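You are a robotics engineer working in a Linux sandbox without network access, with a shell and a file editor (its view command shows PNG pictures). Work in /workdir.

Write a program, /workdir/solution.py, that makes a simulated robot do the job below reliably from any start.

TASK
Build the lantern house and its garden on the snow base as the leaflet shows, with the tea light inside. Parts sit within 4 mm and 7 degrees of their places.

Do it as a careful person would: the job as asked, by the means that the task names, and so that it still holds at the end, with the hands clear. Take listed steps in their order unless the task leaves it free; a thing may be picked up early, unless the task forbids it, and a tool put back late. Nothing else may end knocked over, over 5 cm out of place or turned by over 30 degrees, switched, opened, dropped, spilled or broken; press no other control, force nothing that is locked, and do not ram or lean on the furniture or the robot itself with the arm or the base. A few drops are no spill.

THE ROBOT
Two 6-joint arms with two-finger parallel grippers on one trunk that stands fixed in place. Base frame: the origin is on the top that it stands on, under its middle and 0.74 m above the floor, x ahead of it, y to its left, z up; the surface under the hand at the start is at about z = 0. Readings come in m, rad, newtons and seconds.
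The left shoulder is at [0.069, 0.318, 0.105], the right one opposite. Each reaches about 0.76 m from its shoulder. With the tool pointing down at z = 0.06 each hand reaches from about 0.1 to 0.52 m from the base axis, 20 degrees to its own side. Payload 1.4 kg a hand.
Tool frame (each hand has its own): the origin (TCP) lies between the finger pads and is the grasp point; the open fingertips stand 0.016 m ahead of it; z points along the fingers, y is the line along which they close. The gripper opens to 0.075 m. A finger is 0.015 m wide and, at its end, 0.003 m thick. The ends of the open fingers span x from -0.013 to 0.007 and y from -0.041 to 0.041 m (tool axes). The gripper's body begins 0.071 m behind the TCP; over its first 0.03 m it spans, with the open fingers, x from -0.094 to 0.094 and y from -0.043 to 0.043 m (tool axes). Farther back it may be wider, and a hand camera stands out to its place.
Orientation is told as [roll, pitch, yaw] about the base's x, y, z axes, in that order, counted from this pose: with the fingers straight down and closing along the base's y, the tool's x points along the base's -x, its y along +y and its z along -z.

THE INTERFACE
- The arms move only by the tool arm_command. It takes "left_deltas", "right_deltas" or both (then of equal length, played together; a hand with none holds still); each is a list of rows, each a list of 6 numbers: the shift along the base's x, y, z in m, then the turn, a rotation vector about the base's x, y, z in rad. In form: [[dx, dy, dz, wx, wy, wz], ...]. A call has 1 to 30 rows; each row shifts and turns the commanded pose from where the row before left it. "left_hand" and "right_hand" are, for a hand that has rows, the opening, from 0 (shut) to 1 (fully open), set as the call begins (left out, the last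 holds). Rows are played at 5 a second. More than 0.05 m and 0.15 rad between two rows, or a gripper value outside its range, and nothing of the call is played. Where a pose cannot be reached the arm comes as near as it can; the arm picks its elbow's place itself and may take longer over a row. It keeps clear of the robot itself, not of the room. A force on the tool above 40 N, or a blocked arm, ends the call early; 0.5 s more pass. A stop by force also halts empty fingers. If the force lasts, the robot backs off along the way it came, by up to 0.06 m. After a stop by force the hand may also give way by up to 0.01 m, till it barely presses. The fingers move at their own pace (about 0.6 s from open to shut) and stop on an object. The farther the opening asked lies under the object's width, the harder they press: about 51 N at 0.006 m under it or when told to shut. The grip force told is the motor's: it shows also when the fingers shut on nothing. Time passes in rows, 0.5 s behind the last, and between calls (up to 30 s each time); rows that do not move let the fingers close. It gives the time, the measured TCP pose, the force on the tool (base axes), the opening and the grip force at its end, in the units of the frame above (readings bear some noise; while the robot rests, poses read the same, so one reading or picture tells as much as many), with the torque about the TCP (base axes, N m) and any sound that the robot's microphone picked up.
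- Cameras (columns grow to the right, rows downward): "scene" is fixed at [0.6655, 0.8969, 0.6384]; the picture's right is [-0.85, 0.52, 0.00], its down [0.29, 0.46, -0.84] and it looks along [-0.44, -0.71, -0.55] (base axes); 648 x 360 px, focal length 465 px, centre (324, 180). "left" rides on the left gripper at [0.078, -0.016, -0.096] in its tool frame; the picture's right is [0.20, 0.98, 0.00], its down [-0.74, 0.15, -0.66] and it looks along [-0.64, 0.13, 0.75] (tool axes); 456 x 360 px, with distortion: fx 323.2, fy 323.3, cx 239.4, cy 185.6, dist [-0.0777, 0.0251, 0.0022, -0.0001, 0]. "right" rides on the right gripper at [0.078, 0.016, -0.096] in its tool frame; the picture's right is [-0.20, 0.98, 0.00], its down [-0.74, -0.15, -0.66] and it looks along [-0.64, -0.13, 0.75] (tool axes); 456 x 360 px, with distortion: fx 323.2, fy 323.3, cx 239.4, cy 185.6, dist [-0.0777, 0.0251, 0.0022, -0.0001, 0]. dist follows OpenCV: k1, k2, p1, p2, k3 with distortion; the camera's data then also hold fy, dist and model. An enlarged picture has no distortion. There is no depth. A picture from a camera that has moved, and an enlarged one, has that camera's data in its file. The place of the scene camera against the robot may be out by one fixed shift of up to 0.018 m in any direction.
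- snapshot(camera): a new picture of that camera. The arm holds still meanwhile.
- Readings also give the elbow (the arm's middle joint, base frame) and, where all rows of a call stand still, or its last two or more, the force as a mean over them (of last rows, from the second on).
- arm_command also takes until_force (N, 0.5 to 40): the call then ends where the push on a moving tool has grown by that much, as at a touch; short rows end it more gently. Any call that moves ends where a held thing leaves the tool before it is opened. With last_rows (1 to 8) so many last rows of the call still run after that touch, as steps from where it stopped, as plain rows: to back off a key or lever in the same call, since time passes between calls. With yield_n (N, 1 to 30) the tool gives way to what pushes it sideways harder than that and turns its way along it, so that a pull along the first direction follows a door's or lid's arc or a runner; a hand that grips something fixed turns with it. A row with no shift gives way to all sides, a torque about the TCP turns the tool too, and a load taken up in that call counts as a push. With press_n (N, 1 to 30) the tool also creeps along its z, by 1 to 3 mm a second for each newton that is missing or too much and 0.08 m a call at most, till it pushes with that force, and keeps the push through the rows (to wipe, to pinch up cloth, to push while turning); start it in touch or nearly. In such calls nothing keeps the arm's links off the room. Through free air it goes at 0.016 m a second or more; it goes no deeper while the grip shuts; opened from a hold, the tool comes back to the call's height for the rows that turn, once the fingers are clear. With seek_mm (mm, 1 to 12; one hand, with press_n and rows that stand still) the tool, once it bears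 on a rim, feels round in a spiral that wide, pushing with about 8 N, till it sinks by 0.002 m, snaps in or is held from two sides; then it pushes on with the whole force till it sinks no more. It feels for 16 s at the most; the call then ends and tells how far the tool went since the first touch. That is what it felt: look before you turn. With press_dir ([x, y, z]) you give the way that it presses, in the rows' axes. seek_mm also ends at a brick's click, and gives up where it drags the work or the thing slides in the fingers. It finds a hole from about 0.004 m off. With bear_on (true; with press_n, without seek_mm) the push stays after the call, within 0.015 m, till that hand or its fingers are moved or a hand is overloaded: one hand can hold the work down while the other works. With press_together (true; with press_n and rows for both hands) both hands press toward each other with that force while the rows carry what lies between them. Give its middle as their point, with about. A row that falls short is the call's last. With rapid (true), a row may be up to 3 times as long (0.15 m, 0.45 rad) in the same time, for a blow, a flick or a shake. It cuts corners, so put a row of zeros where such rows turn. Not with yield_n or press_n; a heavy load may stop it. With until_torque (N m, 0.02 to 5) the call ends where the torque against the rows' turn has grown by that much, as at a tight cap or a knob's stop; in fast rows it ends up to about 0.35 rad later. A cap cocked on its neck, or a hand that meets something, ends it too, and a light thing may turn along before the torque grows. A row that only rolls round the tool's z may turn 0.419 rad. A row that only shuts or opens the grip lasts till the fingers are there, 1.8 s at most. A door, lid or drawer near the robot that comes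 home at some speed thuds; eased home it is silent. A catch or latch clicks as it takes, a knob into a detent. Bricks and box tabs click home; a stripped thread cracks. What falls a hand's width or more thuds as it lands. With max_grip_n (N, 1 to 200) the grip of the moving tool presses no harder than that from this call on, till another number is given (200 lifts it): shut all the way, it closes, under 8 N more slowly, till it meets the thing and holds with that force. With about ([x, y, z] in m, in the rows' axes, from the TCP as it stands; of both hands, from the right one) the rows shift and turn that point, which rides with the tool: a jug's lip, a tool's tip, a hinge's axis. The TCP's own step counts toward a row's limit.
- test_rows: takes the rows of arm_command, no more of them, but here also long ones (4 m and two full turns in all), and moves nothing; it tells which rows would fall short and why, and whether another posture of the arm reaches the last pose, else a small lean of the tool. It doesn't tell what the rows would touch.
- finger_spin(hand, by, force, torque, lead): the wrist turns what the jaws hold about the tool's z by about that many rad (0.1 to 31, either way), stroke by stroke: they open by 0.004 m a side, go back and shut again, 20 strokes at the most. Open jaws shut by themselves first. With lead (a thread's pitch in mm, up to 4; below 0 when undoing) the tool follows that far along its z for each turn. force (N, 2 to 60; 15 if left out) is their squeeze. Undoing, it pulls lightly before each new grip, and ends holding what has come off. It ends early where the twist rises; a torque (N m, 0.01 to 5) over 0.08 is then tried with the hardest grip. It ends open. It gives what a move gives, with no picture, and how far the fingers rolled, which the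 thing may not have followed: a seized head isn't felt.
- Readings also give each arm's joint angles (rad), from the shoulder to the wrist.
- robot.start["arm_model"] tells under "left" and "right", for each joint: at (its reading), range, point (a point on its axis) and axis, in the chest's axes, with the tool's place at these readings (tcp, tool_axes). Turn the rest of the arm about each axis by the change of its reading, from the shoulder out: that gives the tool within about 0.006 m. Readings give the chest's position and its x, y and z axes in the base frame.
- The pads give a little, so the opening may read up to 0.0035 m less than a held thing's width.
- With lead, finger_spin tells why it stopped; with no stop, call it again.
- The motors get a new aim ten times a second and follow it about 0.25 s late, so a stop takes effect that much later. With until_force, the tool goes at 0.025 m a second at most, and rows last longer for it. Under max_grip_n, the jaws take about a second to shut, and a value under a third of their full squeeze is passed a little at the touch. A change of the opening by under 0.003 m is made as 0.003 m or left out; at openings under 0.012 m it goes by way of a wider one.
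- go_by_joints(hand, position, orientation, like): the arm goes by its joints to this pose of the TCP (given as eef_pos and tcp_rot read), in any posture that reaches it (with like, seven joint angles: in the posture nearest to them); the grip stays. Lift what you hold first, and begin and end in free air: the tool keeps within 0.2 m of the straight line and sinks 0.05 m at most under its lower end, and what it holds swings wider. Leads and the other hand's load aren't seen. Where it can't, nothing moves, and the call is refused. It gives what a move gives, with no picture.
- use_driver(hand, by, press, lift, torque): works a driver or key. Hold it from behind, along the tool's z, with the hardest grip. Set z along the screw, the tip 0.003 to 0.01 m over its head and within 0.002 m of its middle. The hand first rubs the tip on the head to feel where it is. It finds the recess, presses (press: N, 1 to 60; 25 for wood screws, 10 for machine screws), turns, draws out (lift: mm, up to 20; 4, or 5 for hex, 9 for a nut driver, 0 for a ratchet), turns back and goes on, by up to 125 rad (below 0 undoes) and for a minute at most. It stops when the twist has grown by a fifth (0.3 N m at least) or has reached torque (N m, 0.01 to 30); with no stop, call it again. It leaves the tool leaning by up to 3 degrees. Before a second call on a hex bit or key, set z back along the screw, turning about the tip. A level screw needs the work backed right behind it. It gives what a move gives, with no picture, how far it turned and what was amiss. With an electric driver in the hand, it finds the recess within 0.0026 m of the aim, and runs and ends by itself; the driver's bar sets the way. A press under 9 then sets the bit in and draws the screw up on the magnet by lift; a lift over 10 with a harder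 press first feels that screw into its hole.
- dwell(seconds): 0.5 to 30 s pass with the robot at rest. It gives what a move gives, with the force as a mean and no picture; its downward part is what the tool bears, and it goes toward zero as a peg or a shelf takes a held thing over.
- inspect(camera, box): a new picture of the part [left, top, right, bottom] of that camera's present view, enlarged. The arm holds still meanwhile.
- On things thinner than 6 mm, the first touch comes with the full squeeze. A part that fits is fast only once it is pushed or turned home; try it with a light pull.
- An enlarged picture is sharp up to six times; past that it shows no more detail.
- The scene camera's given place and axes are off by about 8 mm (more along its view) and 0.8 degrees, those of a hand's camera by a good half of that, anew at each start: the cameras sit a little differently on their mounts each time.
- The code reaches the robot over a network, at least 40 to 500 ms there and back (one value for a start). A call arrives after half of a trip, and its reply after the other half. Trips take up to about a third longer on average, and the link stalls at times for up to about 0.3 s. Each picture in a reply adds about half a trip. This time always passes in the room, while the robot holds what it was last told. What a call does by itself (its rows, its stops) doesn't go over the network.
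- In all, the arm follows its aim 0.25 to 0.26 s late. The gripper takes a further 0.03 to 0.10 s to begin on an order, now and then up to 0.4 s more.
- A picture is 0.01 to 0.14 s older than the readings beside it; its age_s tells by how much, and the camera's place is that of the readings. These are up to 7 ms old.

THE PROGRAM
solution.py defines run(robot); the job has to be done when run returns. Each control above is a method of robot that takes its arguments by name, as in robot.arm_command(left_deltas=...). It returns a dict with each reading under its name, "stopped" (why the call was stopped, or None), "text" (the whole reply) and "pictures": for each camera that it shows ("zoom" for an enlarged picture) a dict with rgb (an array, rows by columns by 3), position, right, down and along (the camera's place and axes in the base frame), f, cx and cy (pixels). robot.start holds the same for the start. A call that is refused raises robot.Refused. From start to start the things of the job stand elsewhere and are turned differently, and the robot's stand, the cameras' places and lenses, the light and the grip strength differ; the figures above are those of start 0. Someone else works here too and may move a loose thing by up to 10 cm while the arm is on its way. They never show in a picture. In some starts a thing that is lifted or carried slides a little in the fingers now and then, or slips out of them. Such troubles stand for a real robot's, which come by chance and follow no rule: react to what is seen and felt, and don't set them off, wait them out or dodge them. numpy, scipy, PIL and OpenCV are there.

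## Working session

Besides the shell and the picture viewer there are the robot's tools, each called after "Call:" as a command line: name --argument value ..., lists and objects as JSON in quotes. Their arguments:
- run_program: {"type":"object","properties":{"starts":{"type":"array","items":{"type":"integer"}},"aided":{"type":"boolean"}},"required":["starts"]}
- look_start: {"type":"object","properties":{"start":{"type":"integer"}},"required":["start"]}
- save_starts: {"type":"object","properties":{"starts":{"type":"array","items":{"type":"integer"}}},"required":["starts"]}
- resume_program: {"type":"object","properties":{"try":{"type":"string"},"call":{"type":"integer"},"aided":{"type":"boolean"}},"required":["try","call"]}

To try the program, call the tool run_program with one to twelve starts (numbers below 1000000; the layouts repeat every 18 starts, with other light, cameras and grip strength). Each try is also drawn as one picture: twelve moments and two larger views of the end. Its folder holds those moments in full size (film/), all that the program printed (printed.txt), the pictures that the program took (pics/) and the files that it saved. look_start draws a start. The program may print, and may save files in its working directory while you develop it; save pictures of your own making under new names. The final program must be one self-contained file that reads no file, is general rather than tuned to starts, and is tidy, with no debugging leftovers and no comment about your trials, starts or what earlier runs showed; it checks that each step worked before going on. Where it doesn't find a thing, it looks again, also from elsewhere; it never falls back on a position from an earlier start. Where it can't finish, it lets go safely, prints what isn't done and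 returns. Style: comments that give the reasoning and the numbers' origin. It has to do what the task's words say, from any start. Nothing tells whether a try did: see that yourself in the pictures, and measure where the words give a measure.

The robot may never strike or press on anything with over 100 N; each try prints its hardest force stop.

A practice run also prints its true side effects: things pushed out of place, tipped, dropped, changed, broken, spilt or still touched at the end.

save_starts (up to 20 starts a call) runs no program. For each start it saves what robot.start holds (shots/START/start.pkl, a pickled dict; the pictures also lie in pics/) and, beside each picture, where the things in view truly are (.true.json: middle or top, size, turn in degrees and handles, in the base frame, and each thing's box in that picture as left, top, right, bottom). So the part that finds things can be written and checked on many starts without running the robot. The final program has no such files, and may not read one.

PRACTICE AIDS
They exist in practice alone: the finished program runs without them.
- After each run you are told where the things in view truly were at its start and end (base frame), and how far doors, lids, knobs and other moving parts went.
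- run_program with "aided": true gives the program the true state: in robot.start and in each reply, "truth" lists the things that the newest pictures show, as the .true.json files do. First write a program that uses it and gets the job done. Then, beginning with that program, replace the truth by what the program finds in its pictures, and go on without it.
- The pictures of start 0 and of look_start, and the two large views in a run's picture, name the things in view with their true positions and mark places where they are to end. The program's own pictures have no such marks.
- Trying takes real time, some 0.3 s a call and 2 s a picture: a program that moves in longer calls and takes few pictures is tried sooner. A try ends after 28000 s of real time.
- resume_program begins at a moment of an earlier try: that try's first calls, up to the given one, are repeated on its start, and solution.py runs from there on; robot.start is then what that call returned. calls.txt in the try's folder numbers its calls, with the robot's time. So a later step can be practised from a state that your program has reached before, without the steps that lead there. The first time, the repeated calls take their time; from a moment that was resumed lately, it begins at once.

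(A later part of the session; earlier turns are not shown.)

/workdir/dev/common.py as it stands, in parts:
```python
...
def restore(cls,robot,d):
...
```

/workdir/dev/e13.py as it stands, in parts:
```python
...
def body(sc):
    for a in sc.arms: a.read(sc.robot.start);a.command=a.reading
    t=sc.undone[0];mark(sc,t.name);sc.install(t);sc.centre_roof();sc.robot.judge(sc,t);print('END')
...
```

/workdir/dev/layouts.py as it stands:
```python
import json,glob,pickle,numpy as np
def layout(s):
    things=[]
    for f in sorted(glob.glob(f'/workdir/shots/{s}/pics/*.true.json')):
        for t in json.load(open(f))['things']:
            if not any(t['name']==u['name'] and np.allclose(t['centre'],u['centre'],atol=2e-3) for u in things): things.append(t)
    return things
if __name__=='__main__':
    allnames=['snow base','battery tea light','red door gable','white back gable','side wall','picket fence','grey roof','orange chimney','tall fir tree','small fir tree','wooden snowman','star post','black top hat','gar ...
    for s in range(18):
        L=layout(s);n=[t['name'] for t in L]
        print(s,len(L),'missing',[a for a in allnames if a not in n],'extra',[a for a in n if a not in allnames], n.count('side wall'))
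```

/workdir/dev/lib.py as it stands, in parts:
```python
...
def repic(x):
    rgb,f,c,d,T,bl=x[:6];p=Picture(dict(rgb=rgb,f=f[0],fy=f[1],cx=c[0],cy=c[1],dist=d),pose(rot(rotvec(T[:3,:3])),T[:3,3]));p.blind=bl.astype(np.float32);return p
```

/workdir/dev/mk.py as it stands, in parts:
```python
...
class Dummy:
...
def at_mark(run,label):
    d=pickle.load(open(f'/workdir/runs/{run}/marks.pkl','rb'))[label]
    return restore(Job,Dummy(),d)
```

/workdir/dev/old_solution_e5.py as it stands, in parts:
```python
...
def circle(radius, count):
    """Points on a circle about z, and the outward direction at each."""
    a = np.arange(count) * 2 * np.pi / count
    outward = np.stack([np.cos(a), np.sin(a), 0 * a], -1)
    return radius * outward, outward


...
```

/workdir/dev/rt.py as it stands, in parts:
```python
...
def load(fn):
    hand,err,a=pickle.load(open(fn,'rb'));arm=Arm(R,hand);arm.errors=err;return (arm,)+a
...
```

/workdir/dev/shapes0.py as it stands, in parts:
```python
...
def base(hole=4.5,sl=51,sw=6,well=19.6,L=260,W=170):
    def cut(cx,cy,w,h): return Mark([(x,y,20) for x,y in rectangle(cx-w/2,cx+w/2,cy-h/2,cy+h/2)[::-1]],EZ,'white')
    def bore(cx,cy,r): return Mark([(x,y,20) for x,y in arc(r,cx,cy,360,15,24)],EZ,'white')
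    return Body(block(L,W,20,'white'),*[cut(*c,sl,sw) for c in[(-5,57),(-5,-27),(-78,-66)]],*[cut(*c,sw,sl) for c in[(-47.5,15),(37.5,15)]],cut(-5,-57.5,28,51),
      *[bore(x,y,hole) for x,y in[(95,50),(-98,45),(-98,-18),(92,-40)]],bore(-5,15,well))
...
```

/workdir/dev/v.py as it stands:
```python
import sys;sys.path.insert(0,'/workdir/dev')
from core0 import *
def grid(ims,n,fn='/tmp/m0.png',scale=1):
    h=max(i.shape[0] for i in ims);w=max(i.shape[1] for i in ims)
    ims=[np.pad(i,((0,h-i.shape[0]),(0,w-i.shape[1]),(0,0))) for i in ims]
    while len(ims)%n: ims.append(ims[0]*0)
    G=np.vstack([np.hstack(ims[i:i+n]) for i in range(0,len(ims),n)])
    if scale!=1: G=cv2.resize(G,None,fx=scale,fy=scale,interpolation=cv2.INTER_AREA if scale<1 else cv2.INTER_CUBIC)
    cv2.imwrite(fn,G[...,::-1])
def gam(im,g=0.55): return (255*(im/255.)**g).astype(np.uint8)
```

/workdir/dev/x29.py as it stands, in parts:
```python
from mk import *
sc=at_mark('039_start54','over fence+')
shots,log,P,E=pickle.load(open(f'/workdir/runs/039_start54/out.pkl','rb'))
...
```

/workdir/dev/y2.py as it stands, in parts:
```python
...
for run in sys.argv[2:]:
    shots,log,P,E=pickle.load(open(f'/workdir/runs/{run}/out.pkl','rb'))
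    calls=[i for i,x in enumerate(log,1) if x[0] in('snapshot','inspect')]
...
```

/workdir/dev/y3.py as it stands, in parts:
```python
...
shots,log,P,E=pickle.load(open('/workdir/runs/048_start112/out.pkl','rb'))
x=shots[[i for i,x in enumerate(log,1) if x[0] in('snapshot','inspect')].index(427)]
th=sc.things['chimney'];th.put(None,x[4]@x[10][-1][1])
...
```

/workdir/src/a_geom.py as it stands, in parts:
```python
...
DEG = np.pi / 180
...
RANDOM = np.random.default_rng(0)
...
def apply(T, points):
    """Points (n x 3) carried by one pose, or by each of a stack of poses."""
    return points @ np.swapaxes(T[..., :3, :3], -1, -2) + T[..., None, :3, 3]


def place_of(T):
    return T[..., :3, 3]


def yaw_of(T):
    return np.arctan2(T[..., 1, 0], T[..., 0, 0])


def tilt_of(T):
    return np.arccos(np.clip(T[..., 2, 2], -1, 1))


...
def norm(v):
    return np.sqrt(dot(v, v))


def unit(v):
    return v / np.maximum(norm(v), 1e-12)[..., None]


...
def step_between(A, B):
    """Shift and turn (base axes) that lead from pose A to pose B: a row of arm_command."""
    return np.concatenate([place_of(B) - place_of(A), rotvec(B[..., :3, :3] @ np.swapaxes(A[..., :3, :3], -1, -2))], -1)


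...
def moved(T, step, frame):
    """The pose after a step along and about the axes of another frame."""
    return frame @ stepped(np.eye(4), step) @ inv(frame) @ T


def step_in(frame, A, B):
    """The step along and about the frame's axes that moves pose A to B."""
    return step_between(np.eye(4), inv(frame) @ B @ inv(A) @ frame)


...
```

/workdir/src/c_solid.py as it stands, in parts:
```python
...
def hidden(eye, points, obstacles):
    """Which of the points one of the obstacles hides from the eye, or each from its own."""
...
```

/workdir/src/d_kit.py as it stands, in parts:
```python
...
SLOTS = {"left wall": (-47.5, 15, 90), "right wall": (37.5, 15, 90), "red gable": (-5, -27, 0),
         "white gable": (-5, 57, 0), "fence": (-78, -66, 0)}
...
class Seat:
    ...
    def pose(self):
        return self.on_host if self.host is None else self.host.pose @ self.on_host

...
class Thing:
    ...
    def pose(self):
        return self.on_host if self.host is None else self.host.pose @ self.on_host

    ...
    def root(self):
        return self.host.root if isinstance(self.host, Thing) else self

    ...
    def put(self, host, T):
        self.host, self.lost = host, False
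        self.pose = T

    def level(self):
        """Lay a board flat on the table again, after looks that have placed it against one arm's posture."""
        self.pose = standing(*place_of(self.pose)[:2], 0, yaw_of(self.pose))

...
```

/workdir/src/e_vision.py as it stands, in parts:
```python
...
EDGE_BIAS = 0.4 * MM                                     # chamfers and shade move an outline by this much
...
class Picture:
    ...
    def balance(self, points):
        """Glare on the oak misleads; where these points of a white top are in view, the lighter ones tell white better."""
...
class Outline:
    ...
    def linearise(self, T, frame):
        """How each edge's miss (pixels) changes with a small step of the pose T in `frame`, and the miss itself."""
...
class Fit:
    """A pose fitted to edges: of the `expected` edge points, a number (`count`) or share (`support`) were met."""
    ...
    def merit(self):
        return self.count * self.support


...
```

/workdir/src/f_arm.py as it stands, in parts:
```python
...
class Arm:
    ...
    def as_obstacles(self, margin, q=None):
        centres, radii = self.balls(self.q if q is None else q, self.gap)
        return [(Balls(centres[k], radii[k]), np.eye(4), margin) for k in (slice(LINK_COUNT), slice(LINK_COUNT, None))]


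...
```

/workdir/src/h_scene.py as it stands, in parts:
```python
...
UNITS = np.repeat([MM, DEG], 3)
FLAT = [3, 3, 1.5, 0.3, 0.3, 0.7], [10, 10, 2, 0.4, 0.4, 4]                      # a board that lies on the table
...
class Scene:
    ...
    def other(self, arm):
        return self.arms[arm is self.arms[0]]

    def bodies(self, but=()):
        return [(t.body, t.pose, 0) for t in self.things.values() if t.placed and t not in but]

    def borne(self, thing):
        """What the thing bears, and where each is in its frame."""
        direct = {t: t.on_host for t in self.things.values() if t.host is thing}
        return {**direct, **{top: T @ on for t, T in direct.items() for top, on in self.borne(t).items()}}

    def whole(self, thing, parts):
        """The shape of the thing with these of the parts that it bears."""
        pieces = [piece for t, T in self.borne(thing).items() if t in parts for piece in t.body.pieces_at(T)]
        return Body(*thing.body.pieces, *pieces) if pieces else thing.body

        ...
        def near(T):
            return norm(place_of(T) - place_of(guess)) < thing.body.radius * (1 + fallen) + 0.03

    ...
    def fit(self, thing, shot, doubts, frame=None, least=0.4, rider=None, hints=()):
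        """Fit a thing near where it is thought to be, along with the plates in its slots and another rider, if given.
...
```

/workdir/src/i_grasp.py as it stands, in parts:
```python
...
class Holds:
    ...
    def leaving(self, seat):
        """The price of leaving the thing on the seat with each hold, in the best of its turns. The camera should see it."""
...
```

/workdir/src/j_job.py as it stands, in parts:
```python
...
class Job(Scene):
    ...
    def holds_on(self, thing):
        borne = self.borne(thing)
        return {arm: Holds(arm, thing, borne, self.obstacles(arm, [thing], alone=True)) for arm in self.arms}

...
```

View /tmp/m0.png

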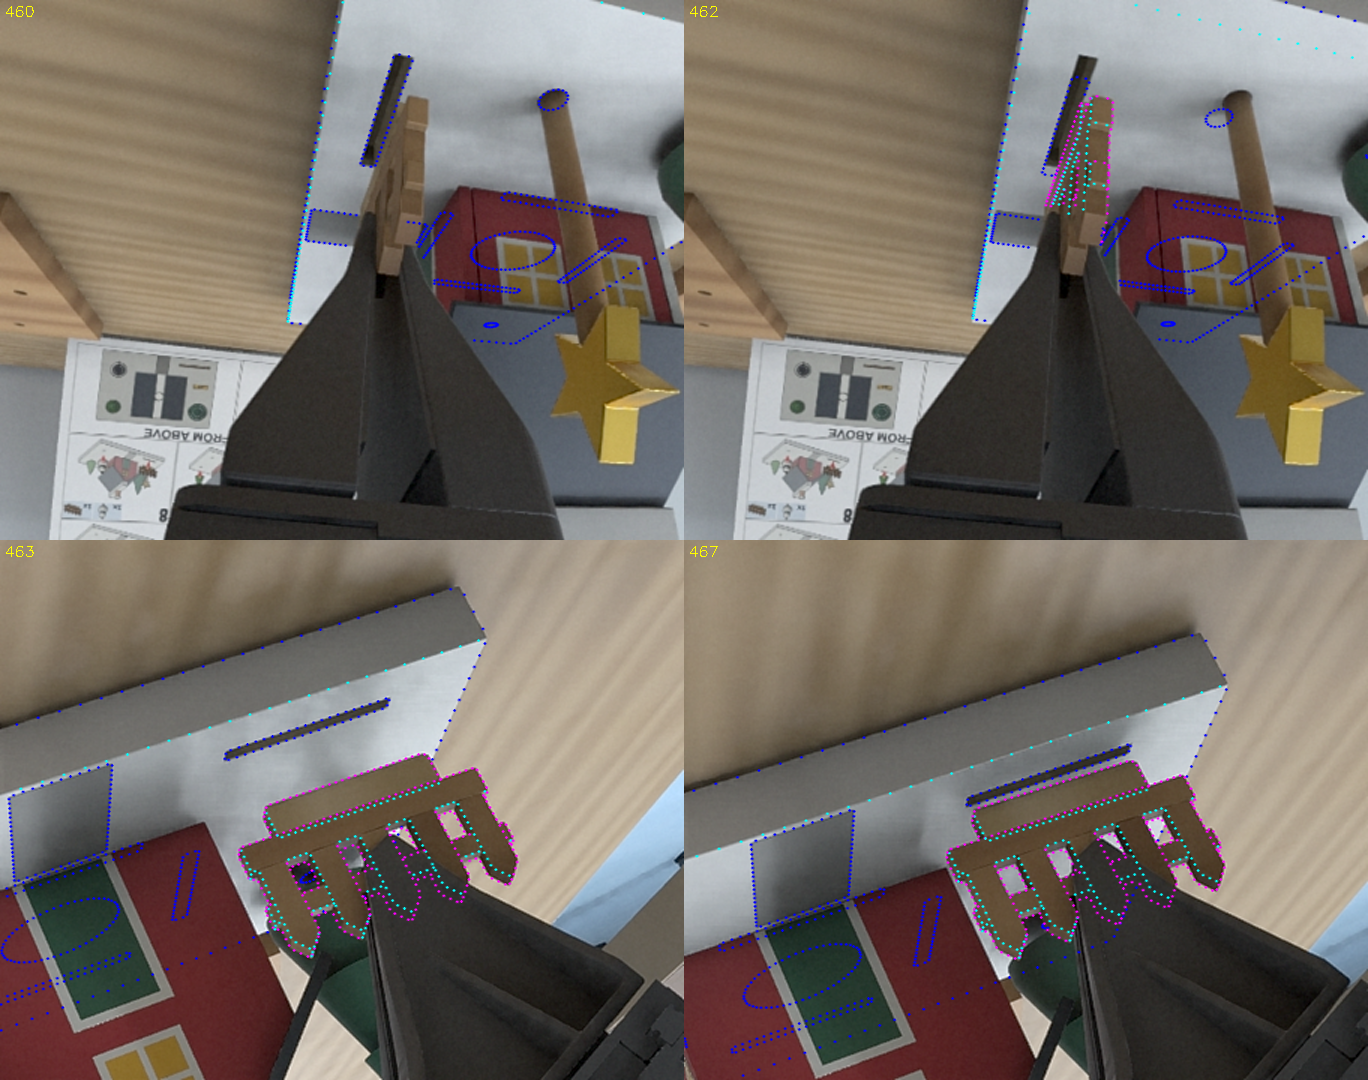

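```bash
cd /workdir/dev; cat lib.py | head -60; cat mk.py; cat ../src/d_kit.py | sed -n 1,239p
```

```text
import sys,pickle,time,glob,os
for _f in sorted(glob.glob('/workdir/src/*.py')): exec(compile(open(_f).read(),_f,'exec'))
sys.path.insert(0,'/workdir/dev')
from v import grid,gam
from layouts import layout
np.set_printoptions(precision=4,suppress=True,linewidth=170)
cam_T=camera_pose
def overlay(pic,body,T,obs=(),s=2,g=0.7,im=None,col=(255,0,255)):
    if im is None: im=cv2.resize(gam(pic.rgb,g),None,fx=s,fy=s,interpolation=cv2.INTER_CUBIC)
    o=Outline(pic,body,T,obs,2);px,cr=o.pixels,o.creases
    for p,c in zip(px,cr): cv2.circle(im,tuple(np.round(((p+.5)*s-.5)*16).astype(int)),12,(0,255,255) if c else col,-1,cv2.LINE_AA,4)
    return im
NAMES={'snow base':'base','battery tea light':'tea light','red door gable':'red gable','white back gable':'white gable','picket fence':'fence','grey roof':'roof','orange chimney':'chimney','tall fir tree':'tall tree','small fir tree':'small tree','wooden snowman':'snowman','star post':'star','black top hat':'hat','garden block':'garden block','wall block':'rack','lantern house leaflet':'leaflet'}
def true_poses(L):
    P={NAMES[t['name']]:standing(*t['centre'][:2],t['foot_top_z'][0],t['yaw']*DEG) for t in L if t['name'] in NAMES}
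    if 'rack' not in P: P['rack']=P['white gable']@spot(0,-105,-6.5)
    for n,y in RACK_SLOTS.items():
        if n not in P: P[n]=P['rack']@spot(0,y,6.5)
    if 'leaflet' not in P: P['leaflet']=standing(0.645,P['base'][1,3],0,-np.pi/2)
    return P
def repic(x):
    rgb,f,c,d,T,bl=x[:6];p=Picture(dict(rgb=rgb,f=f[0],fy=f[1],cx=c[0],cy=c[1],dist=d),pose(rot(rotvec(T[:3,:3])),T[:3,3]));p.blind=bl.astype(np.float32);return p
# restore a Job from a mark, with a robot that only follows commands
from lib import *
exec(open('/workdir/dev/common.py').read())
class Dummy:
    n=0;truth={}
def at_mark(run,label):
    d=pickle.load(open(f'/workdir/runs/{run}/marks.pkl','rb'))[label]
    return restore(Job,Dummy(),d)


# ---------------------------------------------------------------- the kit
# Sizes are in mm, measured by fitting each shape to close pictures of the part; the places are the leaflet's.
# A part's origin is the middle of its foot. The base's x runs to the right and its y away from the garden path.

BASE_TOP, TAB, PEG_DEPTH = 20, 9.5, 10
WELL, WELL_RADIUS, WELL_DEPTH = (-5, 15), 19.7, 7
SLOTS = {"left wall": (-47.5, 15, 90), "right wall": (37.5, 15, 90), "red gable": (-5, -27, 0),
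         "white gable": (-5, 57, 0), "fence": (-78, -66, 0)}
HOLES = {"star": (-98, -18), "small tree": (95, 50), "tall tree": (-98, 45), "snowman": (92, -40)}
RACK_SLOTS = {"white gable": 105, "red gable": 50, "right wall": -5, "left wall": -60, "fence": -115}
BLOCK_TOP = 16
STAR_HOLE = (35, 0)


def spot(x, y, z, yaw=0):
    return standing(x * MM, y * MM, z * MM, yaw * DEG)


def cut(x, y, length, width, top, paint):
    """The rim of a rectangular opening in a top face."""
    return Mark([(u, v, top) for u, v in rectangle(x - length / 2, x + length / 2, y - width / 2, y + width / 2)[::-1]], EZ, paint)


def bore(x, y, radius, top, paint):
    return Mark([(u, v, top) for u, v in arc(radius, x, y, 360, 20, 18)], EZ, paint)


def ball(radius, z):
    return turned(arc(radius, 0, z, -80, 80, 17))


def peg(top):
    return turned([(3, 0), (4, 1), (4, top)], WOOD)


def plate(right_half, paint, *windows):
    """A plate on its tab. Heights count from the shoulder; the windows are printed on both faces."""
    pieces = [Solid(mirrored([(x, z + TAB) for x, z in right_half]), 5, paint),
              Solid(mirrored([(23.7, 0), (24.9, 1.2), (24.9, TAB + 1)]), 4.6, BIRCH)]
    for x0, x1, z0, z1 in windows:
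        for s in (1, -1):
            pieces.append(Mark([(s * x, -s * 2.5, z + TAB) for x, z in rectangle(x0, x1, z0, z1)[::-1]], -s * EY, paint))
    return pieces


def base_body():
    slots = [cut(x, y, *((5.4, 50.4) if yaw else (50.4, 5.4)), BASE_TOP, WHITE) for x, y, yaw in SLOTS.values()]
    holes = [bore(x, y, 4.25, BASE_TOP, WHITE) for x, y in HOLES.values()]
    path = cut(-5, -57.5, 28, 51, BASE_TOP, WHITE)
    slab = Solid(rectangle(-130, 130, 2.5, BASE_TOP), 170)  # it stands on low feet
    return Body(slab, bore(*WELL, WELL_RADIUS, BASE_TOP, WHITE), path, *slots, *holes)


def fence_body():
    pickets = [p for x in (30, 15, 0) for p in ((x + 4, 8), (x + 4, 30.5), (x, 35), (x - 4, 30.5), (x - 4, 8))]
    return Body(*plate([(36, 0), (36, 8)] + pickets[:-2], WOOD), Solid(rectangle(-36, 36, 18.5 + TAB, 24.3 + TAB), 4, WOOD))


def roof_body():
    """The ridge runs along x."""
    slopes = Solid([(0, 57.6), (57.5, 0), (60, 2.6), (0, 62.6), (-60, 2.6), (-57.5, 0)], 110, SLATE, spot(0, 0, 0, 90))
    return Body(slopes, Solid(rectangle(-55, 55, 59, 79), 18), bore(0, 0, 4.3, 79, WHITE))


def star_body():
    points = [arc((18, 7.9)[k % 2], 0, 95, 90 + 36 * k, 0, 1)[0] for k in range(10)]
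    return Body(peg(89), Solid(points, 9, GOLD))


def snowman_body():
    """He looks along -y."""
    nose = turned([(2.2, 12), (0.3, 22)], ORANGE, spot(0, 0, 54.1) @ turn(0, np.pi / 2))
    return Body(peg(11), ball(18, 27.8), ball(13, 54.1), rod(11.4, 42.6, 45.7, BLUE),
                turned([(3, 66), (3, 74.5), (1.5, 76)], WOOD), nose)


# Points of the snowman's nose, eyes and buttons, and their paints.
FACE = np.array([(0, -y, 54.1) for y in range(14, 20)]
                + [(4.7, -12, 58.5), (-4.7, -12, 58.5), (0, -16.7, 20), (0, -18.6, 27), (0, -17.6, 33.8)]) * MM
FACE_PAINTS = np.array([ORANGE] * 6 + [BLACK] * 5)


def leaflet_body():
    """The board leans back from y = -96 at its foot to y = 96 at its top."""
    return Body(Solid([(-96.5, 2), (-93, 0), (96.5, 263), (93, 265)], 420, WHITE, turn(2, np.pi / 2)))


class Seat:
    """A place for a part on a host (None for the table). A tab or peg sinks into it by `depth`; with none, the part is
    only laid there. It comes down off the place by `aside` (the host's axes), clear of its neighbours."""

    def __init__(self, host, on_host, depth=0, aside=(0, 0, 0)):
        self.host, self.on_host, self.depth, self.own_aside = host, on_host, depth * MM, np.array(aside) * MM

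    @property
    def pose(self):
        return self.on_host if self.host is None else self.host.pose @ self.on_host

    @property
    def aside(self):
        return self.pose[:3, :3] @ self.own_aside


class Thing:
    """Something on the table. Its pose is kept against its `host`: the thing or the arm that bears it, if any."""

    def __init__(self, name, body, turns=1, rests=(0,), grips=(), guises=None):
        self.name, self.body, self.grips = name, body, grips
        self.squeeze = 15 if name == "tea light" else 40  # newtons; its shell is thin plastic, and all else is wood
        self.printed, self.flat = name in ("leaflet", *SLOTS), name in ("star", *SLOTS)
        self.turns, self.guises = (turn(2, np.arange(n) * 2 * np.pi / n) for n in (turns, guises or turns))
        self.has_face = len(self.turns) < len(self.guises)
        self.rests = np.array([shift(z=-apply(T, body.edges[:, 0])[:, 2].min(initial=0)) @ T for T in turn(0, np.array(rests) * DEG)])
        self.host, self.on_host, self.lost = None, None, False
        self.home, self.spares, self.target = None, [], None   # its seat in the leaflet, others that fit it, the next one

    @property
    def pose(self):
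        return self.on_host if self.host is None else self.host.pose @ self.on_host

    @pose.setter
    def pose(self, T):
        self.on_host = T if self.host is None else inv(self.host.pose) @ T

    @property
    def root(self):
        return self.host.root if isinstance(self.host, Thing) else self

    @property
    def placed(self):
        """Whether it has a pose at all, be it only the one where it was last seen."""
        return self.root.on_host is not None

    @property
    def found(self):
        return self.placed and not self.root.lost

    @property
    def at_home(self):
        return self.host is self.home.host and norm(self.miss(self.home)[:3]) < 0.01

    def put(self, host, T):
        self.host, self.lost = host, False
        self.pose = T

    def level(self):
        """Lay a board flat on the table again, after looks that have placed it against one arm's posture."""
        self.pose = standing(*place_of(self.pose)[:2], 0, yaw_of(self.pose))

    def sunk_by(self, T):
        """How far under the table it would reach with this pose. A picture tells a distance only to some millimetres."""
        return -apply(T, self.body.dots)[:, 2].min(initial=0)

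    def lose(self):
        self.put(None, self.pose)
        self.lost = True

    def miss(self, seat, T=None):
        """The step from the thing's place on the seat to where its middle is, or is with pose T, for the best of its like turns."""
        middle = shift(z=self.body.middle[2])
        steps = step_between(np.eye(4), inv(seat.pose @ self.turns @ middle) @ (self.pose if T is None else T) @ middle)
        return steps[norm(steps[:, 3:]).argmin()] * [1, 1, 1, 1, 1, len(self.turns) < ROUND]

    def within(self, seat, length, tilt, T=None):
        miss = self.miss(seat, T)
        return norm(miss[:3]) < length and norm(miss[3:5]) < tilt


ROUND = 24                                               # a round part is tried at so many turns about its axis


def grip(z, width, price=0.0, x=0, tips=8, turn_by=0):
    """The fingers close on a point (x, z) of the part, along its y unless turned, and reach `tips` beyond it."""
    return spot(x, 0, z, turn_by), width * MM, tips * MM, price


def kit():
    """The things by name, the parts in the leaflet's order.

    turns: in how many turns about its axis a part is the same. guises: in how many its outline alone is.
    rests: the tilts (degrees) at which it can rest.
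    """
    gable = [(45, 0), (45, 65), (0, 110)]
    wall = Body(*plate([(39, 0), (39, 62.5)], RED, (4.9, 31.4, 20.5, 48.8), (-31.4, -4.9, 20.5, 48.8)))
    tea_light = Body(turned([(18, 0), (19, 1), (19, 18.3), (18, 20)]), turned([(2.8, 20), (4.5, 26), (3.2, 32), (0.5, 38)], AMBER))
    small_tree = [(16.5, 20), (16.5, 23), (9.9, 38.3), (13.1, 38.3), (5.9, 55.4), (8.5, 55.4), (1.1, 75)]
    tall_tree = [(22, 20), (22, 25), (13.3, 50), (17.5, 50), (7.85, 78), (11.3, 78), (1, 110)]
    tab_grips = [grip(1.5, 49.8, 4 - tips, tips=tips, turn_by=90) for tips in (2.5, 0)]   # for a plate that lies flat
    corner_grip = grip(12, 5, 3, 27)                           # for one that has fallen and leans on something
    wall_grips = [grip(52, 5), grip(52, 5, 2, 27), corner_grip, *tab_grips]
    gable_grips = [grip(95, 5), grip(78, 5, 0.2), grip(62, 5, 0.5, 25), corner_grip, *tab_grips]
    things = [
        Thing("base", base_body(), guises=2),
        Thing("leaflet", leaflet_body()),
        Thing("rack", Body(block(110, 270, BLOCK_TOP, BEECH), *(cut(0, y, 50.4, 5.4, BLOCK_TOP, BEECH) for y in RACK_SLOTS.values()))),
        Thing("garden block", Body(block(115, 210, BLOCK_TOP, BEECH))),
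        Thing("tea light", tea_light, ROUND, (0, 90), [grip(16, 38, tips=5)]),
        Thing("left wall", wall, 2, (0, 90), wall_grips),
        Thing("right wall", wall, 2, (0, 90), wall_grips),
        Thing("red gable", Body(*plate(gable, RED, (-15.2, 15.2, 0.5, 47.5), (-13.2, 13.2, 55.7, 84))), 2, (0, 90), gable_grips),
        Thing("white gable", Body(*plate(gable, WHITE, (-15.2, 15.2, 33.7, 66))), 2, (0, 90), gable_grips),
        Thing("roof", roof_body(), 2, (0,), [grip(72, 18), grip(72, 18, 2, 32)]),
        Thing("chimney", Body(peg(11.5), rod(8.5, 11.5, 39, ORANGE), rod(10.4, 39, 42.5)), ROUND, (0, 86, 180),
              [grip(40.5, 20.8), grip(40.5, 20.8, 2, tips=3), grip(17, 17, 3, tips=3), grip(5, 8, 3, tips=3)]),
        # A tree is held by its widest rim. Higher up, the fingertips may wedge on the cone below and press it down.
        # One that lies in a tight corner can be fetched out by its peg.
        Thing("tall tree", Body(peg(20), turned(tall_tree, DARK_GREEN)), ROUND, (0, 100),
              [grip(23, 44, tips=5), grip(50, 35, 5, tips=4), grip(9, 8, 2, tips=6)]),
        Thing("small tree", Body(peg(20), turned(small_tree, LIGHT_GREEN)), ROUND, (0, 102),
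              [grip(22, 33, tips=5), grip(38.5, 26.2, 6, tips=3), grip(9, 8, 2, tips=6)]),
        Thing("star", star_body(), 2, (0, 90),
              [grip(95, 9), grip(60, 8, 1), *(grip(z, 8, 1.5, tips=4, turn_by=90) for z in (20, 45))]),
        Thing("snowman", snowman_body(), 1, (0, 102), [grip(27.8, 36, tips=7), grip(54.1, 26, 2.5, tips=5)], guises=ROUND),
        Thing("fence", fence_body(), 2, (0, 90), [grip(32, 5), grip(32, 5, 0.5, 15), grip(32, 5, 1, 28), *tab_grips]),
        Thing("hat", Body(turned([(13.5, 0), (13.5, 3), (9.5, 3), (9.5, 18)], BLACK)), ROUND, (0, 105, 180),
              [grip(14, 19, tips=7), grip(14, 19, 3, tips=3), grip(1.5, 27, 5, tips=4)]),
    ]
    things = {thing.name: thing for thing in things}
    base, holes = things["base"], []
    for name, (x, y, yaw) in SLOTS.items():
        thing, outward = things[name], {"red gable": -8, "white gable": 8}.get(name, 0)
        thing.home = Seat(base, spot(x, y, BASE_TOP - TAB, yaw), TAB, (0, outward, 0))
        thing.host, thing.on_host = things["rack"], spot(0, RACK_SLOTS[name], BLOCK_TOP - TAB)
        thing.spares = [Seat(thing.host, spot(0, y, BLOCK_TOP - TAB), TAB) for y in RACK_SLOTS.values()]
    for name, (x, y) in HOLES.items():
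        things[name].home = Seat(base, spot(x, y, BASE_TOP - PEG_DEPTH), PEG_DEPTH)
        holes.append(things[name].home)
    for name in (*HOLES, "chimney"):
        things[name].spares = [Seat(base, hole.on_host, PEG_DEPTH) for hole in holes]
    # The gripper is just as wide as the way past the star, so the fence goes in leaning away by half its slot's play.
    things["fence"].home.on_host = things["fence"].home.on_host @ turn(0, 2.5 * DEG)
    things["tea light"].home = Seat(base, spot(*WELL, BASE_TOP - WELL_DEPTH), WELL_DEPTH)
    things["roof"].home = Seat(base, spot(*WELL, 73, 90), 7)   # blocks under its slopes sink between the gables
    things["chimney"].home = Seat(things["roof"], spot(0, 0, 67.5), 11.5)
    things["hat"].home = Seat(things["snowman"], spot(0, 0, 67), 9)
    things["star"].host, things["star"].on_host = things["garden block"], spot(*STAR_HOLE, BLOCK_TOP - PEG_DEPTH)
    return things
```

```bash
cd /workdir/dev; cat > z1.py <<'E'
from lib import *; from mk import *
run='052_start128'
shots,log,P,E=pickle.load(open(f'/workdir/runs/{run}/out.pkl','rb'))
calls=[i for i,x in enumerate(log,1) if x[0] in('snapshot','inspect')]
sc=at_mark(run,'over fence+')
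g=lambda c:shots[calls.index(c)]
good=g(460)[4]@g(460)[10][0][1]; bad=g(462)[4]@g(462)[10][0][1]
print(step_between(g(460)[4],g(462)[4])/UNITS)
ims=[]
for c in (460,462):
  p=repic(g(c));p.arm=sc.arms[0]
  top=apply(good,sc.base.body.top)
  for nm,T in (('good',good),('bad',bad)):
    sc.base.pose=T
    p.balance(top[~hidden(place_of(p.pose), top, sc.bodies([sc.base]))])
    fr=pose(p=place_of(sc.things['fence'].home.pose))
    f=sc.fit(sc.base,p,FLAT[:1],fr)
    o=f.outlines[0];A,miss=o.linearise(f.pose,fr);slack=np.maximum(1,EDGE_BIAS*norm(A[:,:3]))
    met=(o.plain>0.3)&(np.abs(miss)<slack)
    print(c,nm,f.expected,f.count,f.merit())
    im=cv2.resize(gam(p.rgb,0.75),None,fx=1.5,fy=1.5)
    for px,m,cr in zip(o.pixels,met,o.creases): cv2.circle(im,tuple(np.round(px*1.5).astype(int)),2,(0,255,255) if cr else (0,255,0) if m else (255,0,0),-1)
    ims.append(im)
grid(ims,2)
E
OMP_NUM_THREADS=1 python z1.py
```

```text
[-0.1012 -0.1014 -0.1057 -0.0107  0.0275 -0.0097]
   track l base  0.61 96 [ 0.2 -0.1 -0.2] [-0.2  0.1 -0. ]
460 good 153 96 58.32911392405063
   track l base  0.57 93 [ 0.4 -0.1 -0.8] [ 0.1 -0.1 -0. ]
460 bad 157 93 53.388888888888886
   track l base  0.55 81 [ 0.2 -0.2 -0.2] [-0.1  0.  -0. ]
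462 good 142 81 44.63265306122449
   track l base  0.63 94 [ 0.5 -0.2 -0.8] [ 0.1 -0.1  0. ]
462 bad 144 94 59.30201342281879
```

View /tmp/m0.png

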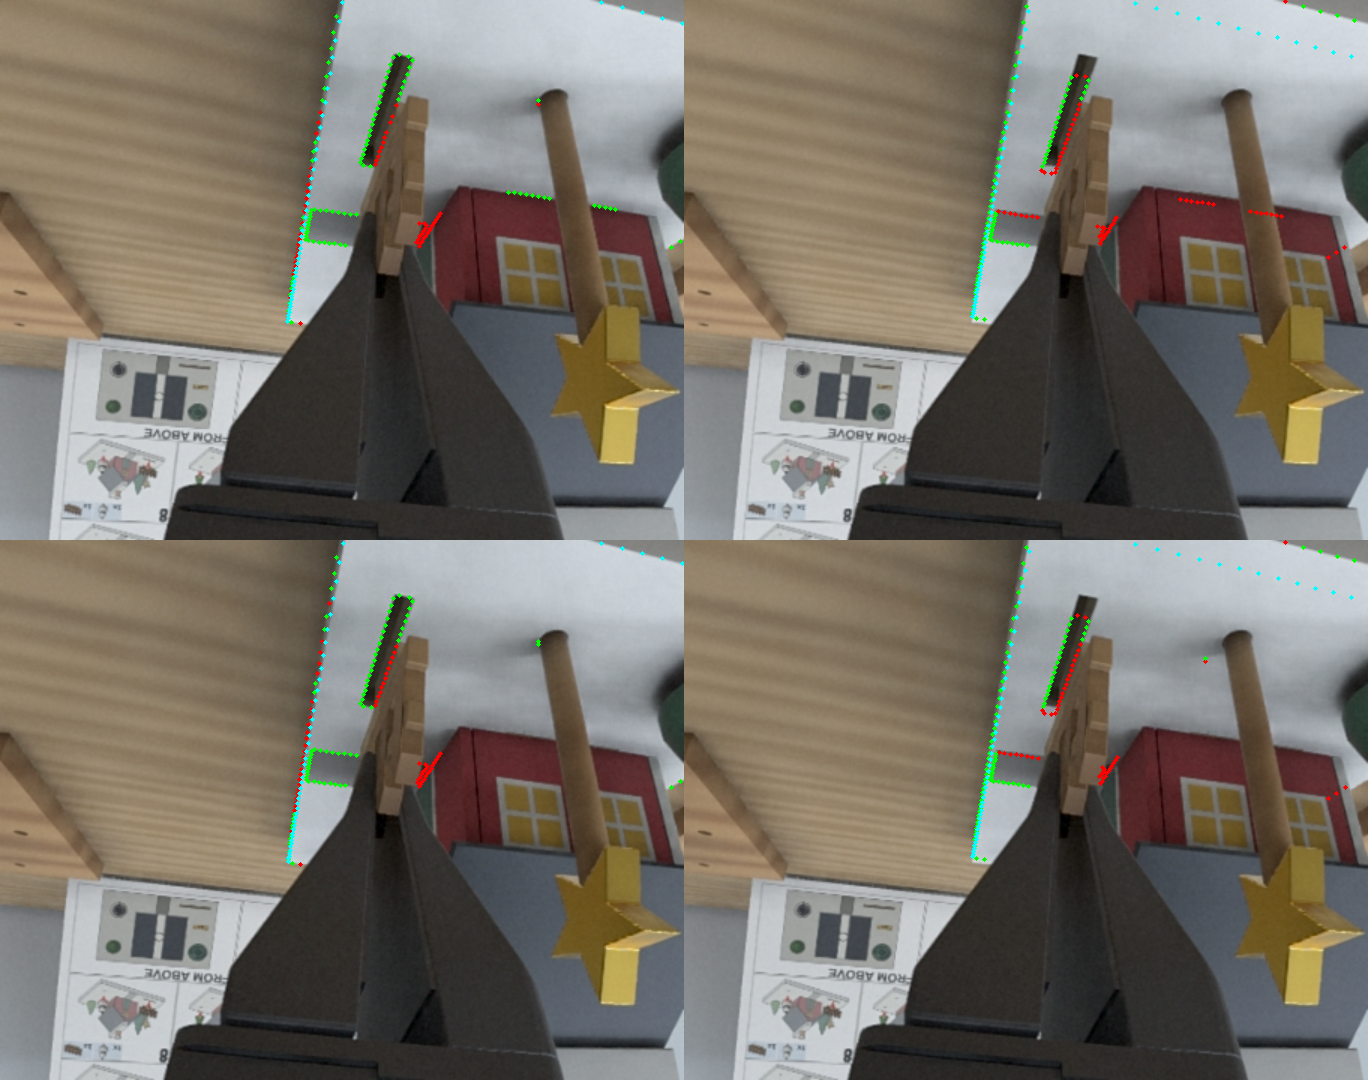

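```bash
cd /workdir/dev; ls ../runs | grep -E "^0(40|48|52)_" | tr '\n' ' '; cat > z2.py <<'E'
from lib import *; from mk import *
out=[]
def stats(f):
    o=f.outlines[0];A,miss=o.linearise(f.pose,f.frame);slack=np.maximum(1,EDGE_BIAS*norm(A[:,:3]))
    met=(o.plain>0.3)&(np.abs(miss)<slack);c=o.creases
    return [(~c).sum(),(met&~c).sum(),c.sum(),(met&c).sum(),(met*o.plain)[~c].sum(),(met*o.plain)[c].sum()]
for run in sys.argv[2:]:
    shots,log,P,E=pickle.load(open(f'/workdir/runs/{run}/out.pkl','rb'))
    calls=[i for i,x in enumerate(log,1) if x[0] in('snapshot','inspect')]
    M=pickle.load(open(f'/workdir/runs/{run}/marks.pkl','rb'))
    for label,d in M.items():
        if not label.startswith('over'): continue
        for k in [k for k,c in enumerate(calls) if c>d['n']][:2]:
            sc=restore(Job,Dummy(),d);th=sc.things[label[5:].rstrip('+')];x=shots[k]
            if not th.target or not th.target.host: continue
            host=th.target.host;root=host.root
            F={n:x[4]@T for n,T,s in x[10]}
            if root.name not in F: continue
            p=repic(x);p.arm=sc.arms[x[6]=='right'];root.pose=F[root.name]
            if th.name in F: th.pose=F[th.name]
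            top=apply(sc.base.pose,sc.base.body.top);p.balance(top[~hidden(place_of(p.pose), top, sc.bodies([sc.base]))])
            frame=pose(p=place_of(th.target.pose))
            roofed = sc.things["roof"].host is root
            riders = [t for t in sc.borne(root) if t.name in SLOTS and not roofed or t is host]
            body, screens = sc.whole(root, riders), sc.bodies([root, *riders]) + sc.other(p.arm).as_obstacles(0)
            zoom = np.clip(p.lens.focal[0] / norm(place_of(p.pose) - place_of(frame)) / 1600, 1, p.lens.focal[0] / 300)
            rows=[]
            for doubt,count,wider in zip(FLAT*UNITS,(4,14),(1,1.7)):
                for T in [root.pose,*moved(root.pose,doubt*RANDOM.normal(size=(count,6)),frame)]:
                    f=Fit(body,root.pose,[p],doubt,frame,(8,6,4,3,2),screens,T,wider*zoom)
                    rows.append(np.r_[wider,step_in(frame,root.pose,f.pose)/UNITS,stats(f)])
            out.append((run,label,calls[k],th.host is p.arm,unit(place_of(p.pose)-place_of(frame)),np.array(rows)))
    pickle.dump(out,open(sys.argv[1],'wb'))
E
export OMP_NUM_THREADS=1; (timeout 560 python z2.py /tmp/z2a.pkl $(ls ../runs | grep -E "^052_") > /tmp/z2a.txt 2>&1 &); timeout 560 python z2.py /tmp/z2b.pkl $(ls ../runs | grep -E "^0(48|40)_") 2>&1 | tail -5; cat /tmp/z2a.txt
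```

```text
040_start101 040_start54 040_start90 040_start92 040_start95 040_start99 048_start109 048_start111 048_start112 048_start114 048_start115 048_start121 052_start126 052_start128 052_start131 052_start132 052_start137 052_start139 
```

```bash
cd /workdir/dev; cat > z3.py <<'E'
import pickle,numpy as np
np.set_printoptions(precision=2,suppress=True,linewidth=170)
D=sum((pickle.load(open(f,'rb')) for f in('/tmp/z2a.pkl','/tmp/z2b.pkl')),[])
print(len(D))
def merits(r):
    e,c,ec,cc,pc,pcc=r[:,7:].T
    return dict(M0=c*c/(e+5),M1=(c+cc)*c/(e+5),M2=(c+cc)**2/(e+ec+5),M3=(c+cc)**2/(e+cc+5),M4=(c+cc)**2/(e+(cc+ec)/2+5))
R={}
for run,label,call,own,line,r in D:
    d=r[:,1:4];lat=np.linalg.norm(d-np.outer(d@line,line),axis=1)
    far=(lat>2.5)|(np.linalg.norm(d,axis=1)>6);near=(lat<1.2)&(np.linalg.norm(d,axis=1)<4)
    if not far.any() or not near.any(): continue
    row={k:m[far].max()/max(m[near].max(),1) for k,m in merits(r).items()}
    for k,v in row.items(): R.setdefault(k,[]).append(v)
    if max(row.values())>0.9: print(run,label,call,own,{k:round(float(v),2) for k,v in row.items()},r[0,7:11],d[far][merits(r)['M2'][far].argmax()])
for k,v in R.items(): v=np.array(v);print(k,len(v),np.percentile(v,[50,75,90,95,99]),(v>0.8).sum(),(v>0.9).sum(),(v>1).sum(),(v>1.2).sum())
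E
python z3.py
```

```text
464
052_start128 over fence+ 466 True {'M0': 0.79, 'M1': 0.86, 'M2': 1.02, 'M3': 0.92, 'M4': 0.97} [131.  66.  57.  35.] [-10.38   8.86   4.95]
052_start128 over fence++++ 616 True {'M0': 0.94, 'M1': 0.78, 'M2': 0.6, 'M3': 0.7, 'M4': 0.65} [186.  72.  16.  15.] [ 5.68  8.04 -0.23]
052_start131 over tall tree 313 True {'M0': 0.66, 'M1': 0.79, 'M2': 0.92, 'M3': 0.86, 'M4': 0.89} [43. 27. 15.  4.] [-10.27 -10.97   0.  ]
052_start132 over small tree 338 False {'M0': 7.29, 'M1': 5.23, 'M2': 3.72, 'M3': 3.76, 'M4': 3.74} [89. 56. 18. 17.] [ 3.05 -0.2   3.68]
052_start139 over snowman 466 False {'M0': 1.19, 'M1': 1.19, 'M2': 1.19, 'M3': 1.19, 'M4': 1.19} [9. 7. 0. 0.] [ 5.66  6.54 -0.09]
040_start95 over snowman 438 False {'M0': 1.12, 'M1': 1.12, 'M2': 1.12, 'M3': 1.12, 'M4': 1.12} [50. 22.  0.  0.] [ 3.23  3.35 -0.03]
048_start115 over small tree 329 False {'M0': 1.27, 'M1': 1.27, 'M2': 1.27, 'M3': 1.27, 'M4': 1.27} [36. 13.  0.  0.] [-8.42  0.18 -0.38]
048_start121 over tall tree 313 False {'M0': 18.32, 'M1': 12.91, 'M2': 9.58, 'M3': 9.24, 'M4': 9.42} [81. 13. 23.  8.] [ 7.74 -2.96 -2.54]
M0 462 [0.22 0.32 0.46 0.62 1.01] 8 6 5 3
M1 462 [0.22 0.32 0.44 0.6  0.96] 9 5 5 3
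M2 462 [0.23 0.33 0.47 0.57 1.06] 10 7 6 3
M3 462 [0.25 0.35 0.48 0.6  1.  ] 11 6 5 3
M4 462 [0.24 0.33 0.47 0.6  1.03] 11 6 5 3
```

```bash
cd /workdir/dev; cat ../src/i_grasp.py; cat > z4.py <<'E'
from lib import *; from mk import *
for l in ('fence','over fence','over fence+','over fence++','over fence+++'):
    sc=at_mark('052_start128',l);f=sc.things['fence'];print(l,place_of(sc.base.pose),tilt_of(sc.base.pose)/DEG,yaw_of(sc.base.pose)/DEG,place_of(f.home.pose))
    if f.host in sc.arms: f.host.load=None
    f.put(sc.things['rack'],f.spares[0].pose)
    H=sc.holds_on(f)
    for a in sc.arms: p=H[a].leaving(f.home);print('  ',a.hand,np.isfinite(p).sum(),p.min())
    sc.base.level();H=sc.holds_on(f)
    for a in sc.arms: p=H[a].leaving(f.home);print('  lv',a.hand,np.isfinite(p).sum(),p.min())
E
OMP_NUM_THREADS=1 python z4.py; grep -h fused ../runs/0{40,48,52}_*/log.txt | awk '{print int($NF*2)/2}' | sort -n | uniq -c | tr '\n' ';'
```

```text
# ---------------------------------------------------------------- how to hold a part

LEANS = np.r_[-170:-60:10, -60:60:5, 60:181:10] * DEG     # about the closing line; below 0 the camera sinks
SPARE = 0.012                                            # the fingers open this much wider than the part
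BACK = 0.05                                              # the hand comes in, and leaves, along the fingers from this far
LIFT, HOVER = 0.013, 0.028                               # over its seat, a part is clear of it; and it is carried
RELAY = 6                                                # the price of taking a part anew on its way
MEETING_ROOM = [0.15, -0.25, 0.18], [0.55, 0.25, 0.4]    # the corners of the space in which a part changes hands


def shortfall(value, least, enough):
    """A price that is nil from `enough` on, 1 at `least` and endless below."""
    return np.where(value < least, np.inf, np.clip((enough - value) / (enough - least), 0, 1) ** 2)


def cheapest(prices, count):
    """The indices of so many of the lowest prices that are not endless."""
    return zip(*np.unravel_index(np.argsort(prices, None)[:min(count, np.isfinite(prices).sum())], prices.shape))


def eased(arm, tools, most):
    """These poses, leant outward by up to `most` where the wrist would otherwise be near its stop."""
    axis = np.cross(unit((place_of(tools) - arm_foot(arm.hand)) * LEVEL), EZ)
    options = np.stack([stepped(tools, np.concatenate([0 * axis, share * most * axis], -1)) for share in (0, 0.3, 0.6, 1)])
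    best = np.minimum(arm.reach(options)[1], 0.15).argmax(0)
    return np.take_along_axis(options, np.array(best)[None, ..., None, None], 0)[0]


def backed(arm, tools, share=1.0):
    return eased(arm, tools @ shift(z=-share * BACK), share * 0.25)


def raised(arm, tools, aside=np.zeros(3)):
    return eased(arm, pose(p=aside + HOVER * EZ) @ tools, 0.1)


class Holds:
    """The ways in which an arm can hold a thing: tool poses in the thing's frame, by grip and lean, and by turn.

    The shut fingers keep 8 mm from the parts that the thing bears."""

    def __init__(self, arm, thing, borne, obstacles):
        self.arm, self.thing, self.obstacles, self.known = arm, thing, obstacles, {}
        frames, self.widths, tips, price = (np.repeat(x, len(LEANS), 0) for x in zip(*thing.grips))
        leans = np.tile(LEANS, len(thing.grips))
        self.tools = thing.guises @ (frames @ turn(1, leans) @ FINGERS_DOWN @ pose(p=tips[:, None] * EZ - FINGERTIP))[:, None]
        self.prices = np.zeros(self.tools.shape[:2])
        itself = [(thing.body, np.eye(4), 0)] + [(part.body, T, 8 * MM) for part, T in borne.items()]
        for k, width in enumerate(self.widths):
            balls = tool_balls(arm.hand, width + 2 * MM)
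            free = clearance(apply(self.tools[k], balls[:, :3]), balls[:, 3], itself)
            foot = place_of(inv(self.tools[k, 0] @ arm.mount))
            self.prices[k] = price[k] + shortfall(free, 0.3 * MM, 0.6 * MM) + (np.arctan2(norm(foot[:2]), foot[2]) / 0.5) ** 2

    def taking(self):
        """The price of taking the thing with each hold. A poor hold matters less here than in leaving it."""
        T = shift(z=self.thing.sunk_by(self.thing.pose)) @ self.thing.pose
        return station_prices(self.arm, self.thing, T, T @ self.tools, self.widths, 0.5 * self.prices, self.obstacles, np.zeros(3))

    def leaving(self, seat):
        """The price of leaving the thing on the seat with each hold, in the best of its turns. The camera should see it."""
        if seat not in self.known:
            T = seat.pose
            prices = station_prices(self.arm, self.thing, T, T @ self.tools, self.widths, 1.5 * self.prices, self.obstacles, seat.aside)
            eyes = place_of(T @ self.tools @ self.arm.mount)[np.isfinite(prices)]
            prices[np.isfinite(prices)] += 3 * hidden(eyes, apply(T, self.thing.body.middle[None]) + 0 * eyes, self.obstacles)
            self.known[seat] = np.min([np.roll(prices, k, 1) + price for k, price in enumerate(turning_prices(self.thing, seat))], 0)
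        return self.known[seat]

    def beside(self, prices, giver, hold, width):
        """Add to the lowest of these prices what it costs to come in beside the giver's gripper, shut or open, in this hold."""
        gripper = np.vstack([tool_balls(giver.hand, width + more) for more in (0, SPARE)])
        gripper = [(Balls(gripper[:, :3], gripper[:, 3]), hold, 0)]
        totals = np.full_like(prices, np.inf)
        for k in cheapest(prices, 500):
            if prices[k] < totals.min() + 2:
                balls = tool_balls(self.arm.hand, self.widths[k[0]] + SPARE)
                free = clearance(apply(self.tools[k] @ shift(z=np.linspace(0, -BACK, 3)), balls[:, :3]), balls[:, 3], gripper)
                totals[k] = prices[k] + 8 * shortfall(free.min(), 3 * MM, 0.02)
        return totals

    def passing(self, prices, other, onward):
        """Add what it costs to pass the thing to the other arm and go on from there. That takes long to work out, so it is
        done for the cheapest hold with each grip and with the camera on either side."""
        totals, kinds = np.full_like(prices, np.inf), np.arange(len(prices))[:, None] // (len(LEANS) // 2)
        for kind in np.unique(kinds):
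            for k in cheapest(np.where(kinds == kind, prices, np.inf), 1):
                totals[k] = prices[k] + other.beside(onward, self.arm, self.tools[k], self.widths[k[0]]).min()
        return totals


def station_prices(arm, thing, T, tools, widths, prices, obstacles, aside):
    """Add to these prices what it costs to take the thing from pose T with each tool pose, or to leave it there."""
    reach = norm((place_of(tools) - arm_foot(arm.hand))[..., :2])
    prices = prices + (np.pi - tilt_of(tools)) ** 2 + (reach / 0.55) ** 4
    rooms, free = np.ones_like(prices), np.ones_like(prices)
    itself = [(thing.body, T, -4 * MM)]
    for way, more in ((lambda x: x, []), (lambda x: shift(z=LIFT) @ x, []), (lambda x: raised(arm, x, aside), []),
                      (lambda x: backed(arm, x, 0.5), itself), (lambda x: backed(arm, x), itself)):
        for width in np.unique(widths):
            k = np.nonzero(np.isfinite(prices) & (rooms > 0.04) & (free > 2 * MM) & (widths == width)[:, None])
            if len(k[0]):
                q, room = arm.reach(way(tools[k]))
                rooms[k] = np.minimum(rooms[k], room)
                have, low = gaps(arm, q, obstacles + more, width + SPARE)
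                level = np.abs(tools[k][:, 2, 1]) < 0.1      # fingers that close along the table may touch it
                free[k] = np.min([free[k], have.min(1), low + 3 * MM * level], 0)
    return prices + 3 * shortfall(rooms, 0.04, 0.3) + 4 * shortfall(free, 2 * MM, 0.01)


def turning_prices(thing, seat):
    """What it costs to leave a thing on the seat in each of its guises: one that looks the wrong way is taken once more."""
    angle = np.abs(yaw_of(thing.guises))
    return np.where(angle > 1e-3, 8 + 3 * angle, 0) * (thing.has_face and seat is thing.home)


def meeting(giver, taker, hold):
    """Joint angles at which one arm can hold out its load and the other take it with this hold, or None.

    Few poses suit both wrists, so the best of many are shaken about and sifted again."""
    grips = {giver: inv(giver.arm.load.on_host), taker: hold}
    T = pose(Rotation.random(20000, RANDOM).as_matrix(), RANDOM.uniform(*MEETING_ROOM, (20000, 3)))
    for size in (0.3, 0.2, 0.1, 0):
        room = np.min([each.arm.reach(T @ grip @ shift(z=-back))[1] for each, grip in grips.items() for back in (0, BACK)], 0)
        order = np.argsort((np.pi - tilt_of(T @ hold)) ** 2 + 5 * T[:, 2, 3] - 15 * np.minimum(room, 0.3))[:500]
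        T = np.repeat(T[order], 10, 0) if size else T[order[room[order] > 0.1]]
        T = stepped(T, RANDOM.normal(size=(len(T), 6)) * size * np.repeat([0.2, 1], 3))
        T[:, :3, 3] = np.clip(place_of(T), *MEETING_ROOM)
    postures = [each.arm.reach(T @ grip)[0] for each, grip in grips.items()]
    free = np.min([gaps(each.arm, q, each.obstacles, FULL_GAP, each.arm.cargo())[0].min(1) for each, q in zip(grips, postures)], 0)
    for giving, taking in zip(*(q[free > TRAVEL_GAP] for q in postures)):
        (a, a_radii), (b, b_radii) = giver.arm.balls(giving, FULL_GAP), taker.arm.balls(taking, FULL_GAP)
        apart = cdist(a, b) - a_radii[:, None] - b_radii
        if min(apart[:LINK_COUNT].min(), apart[:, :LINK_COUNT].min()) > 0.03:
            print("  meet", len(T), (free > TRAVEL_GAP).sum(), place_of(forward(giver.arm.hand, giving)).round(2), joint_room(np.array([giving, taking])).round(2))
            return giving
    print("  meet", len(T), (free > TRAVEL_GAP).sum())
fence [ 0.3267  0.2976 -0.0012] 0.2296012655496554 -42.27045145221156 [0.2245 0.3013 0.0089]
   left 8 2.571722706623913
   right 0 inf
  lv left 8 2.436134125324556
  lv right 0 inf
over fence [ 0.3267  0.2976 -0.0012] 0.2296012655496554 -42.27045145221156 [0.2245 0.3013 0.0089]
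   left 8 2.571722706623913
   right 0 inf
  lv left 8 2.436134125324556
  lv right 0 inf
over fence+ [ 0.3348  0.2903 -0.0025] 0.6202197252076567 -42.9559035501686 [0.2327 0.295  0.0079]
   left 18 2.4333622819300125
   right 0 inf
  lv left 20 2.4377081387914057
  lv right 0 inf
over fence++ [ 0.3342  0.2868 -0.0071] 0.7302635777616415 -42.44501598101945 [0.2322 0.2906 0.0039]
   left 0 inf
   right 0 inf
  lv left 0 inf
  lv right 0 inf
over fence+++ [ 0.3342  0.2868 -0.0071] 0.7302635777616415 -42.44501598101945 [0.2322 0.2906 0.0039]
   left 0 inf
   right 0 inf
  lv left 0 inf
  lv right 0 inf
    166 0;    469 0.5;    182 1;     33 1.5;     19 2;      5 2.5;      4 3;      2 3.5;      4 4;      3 4.5;      3 5;      1 6;
```

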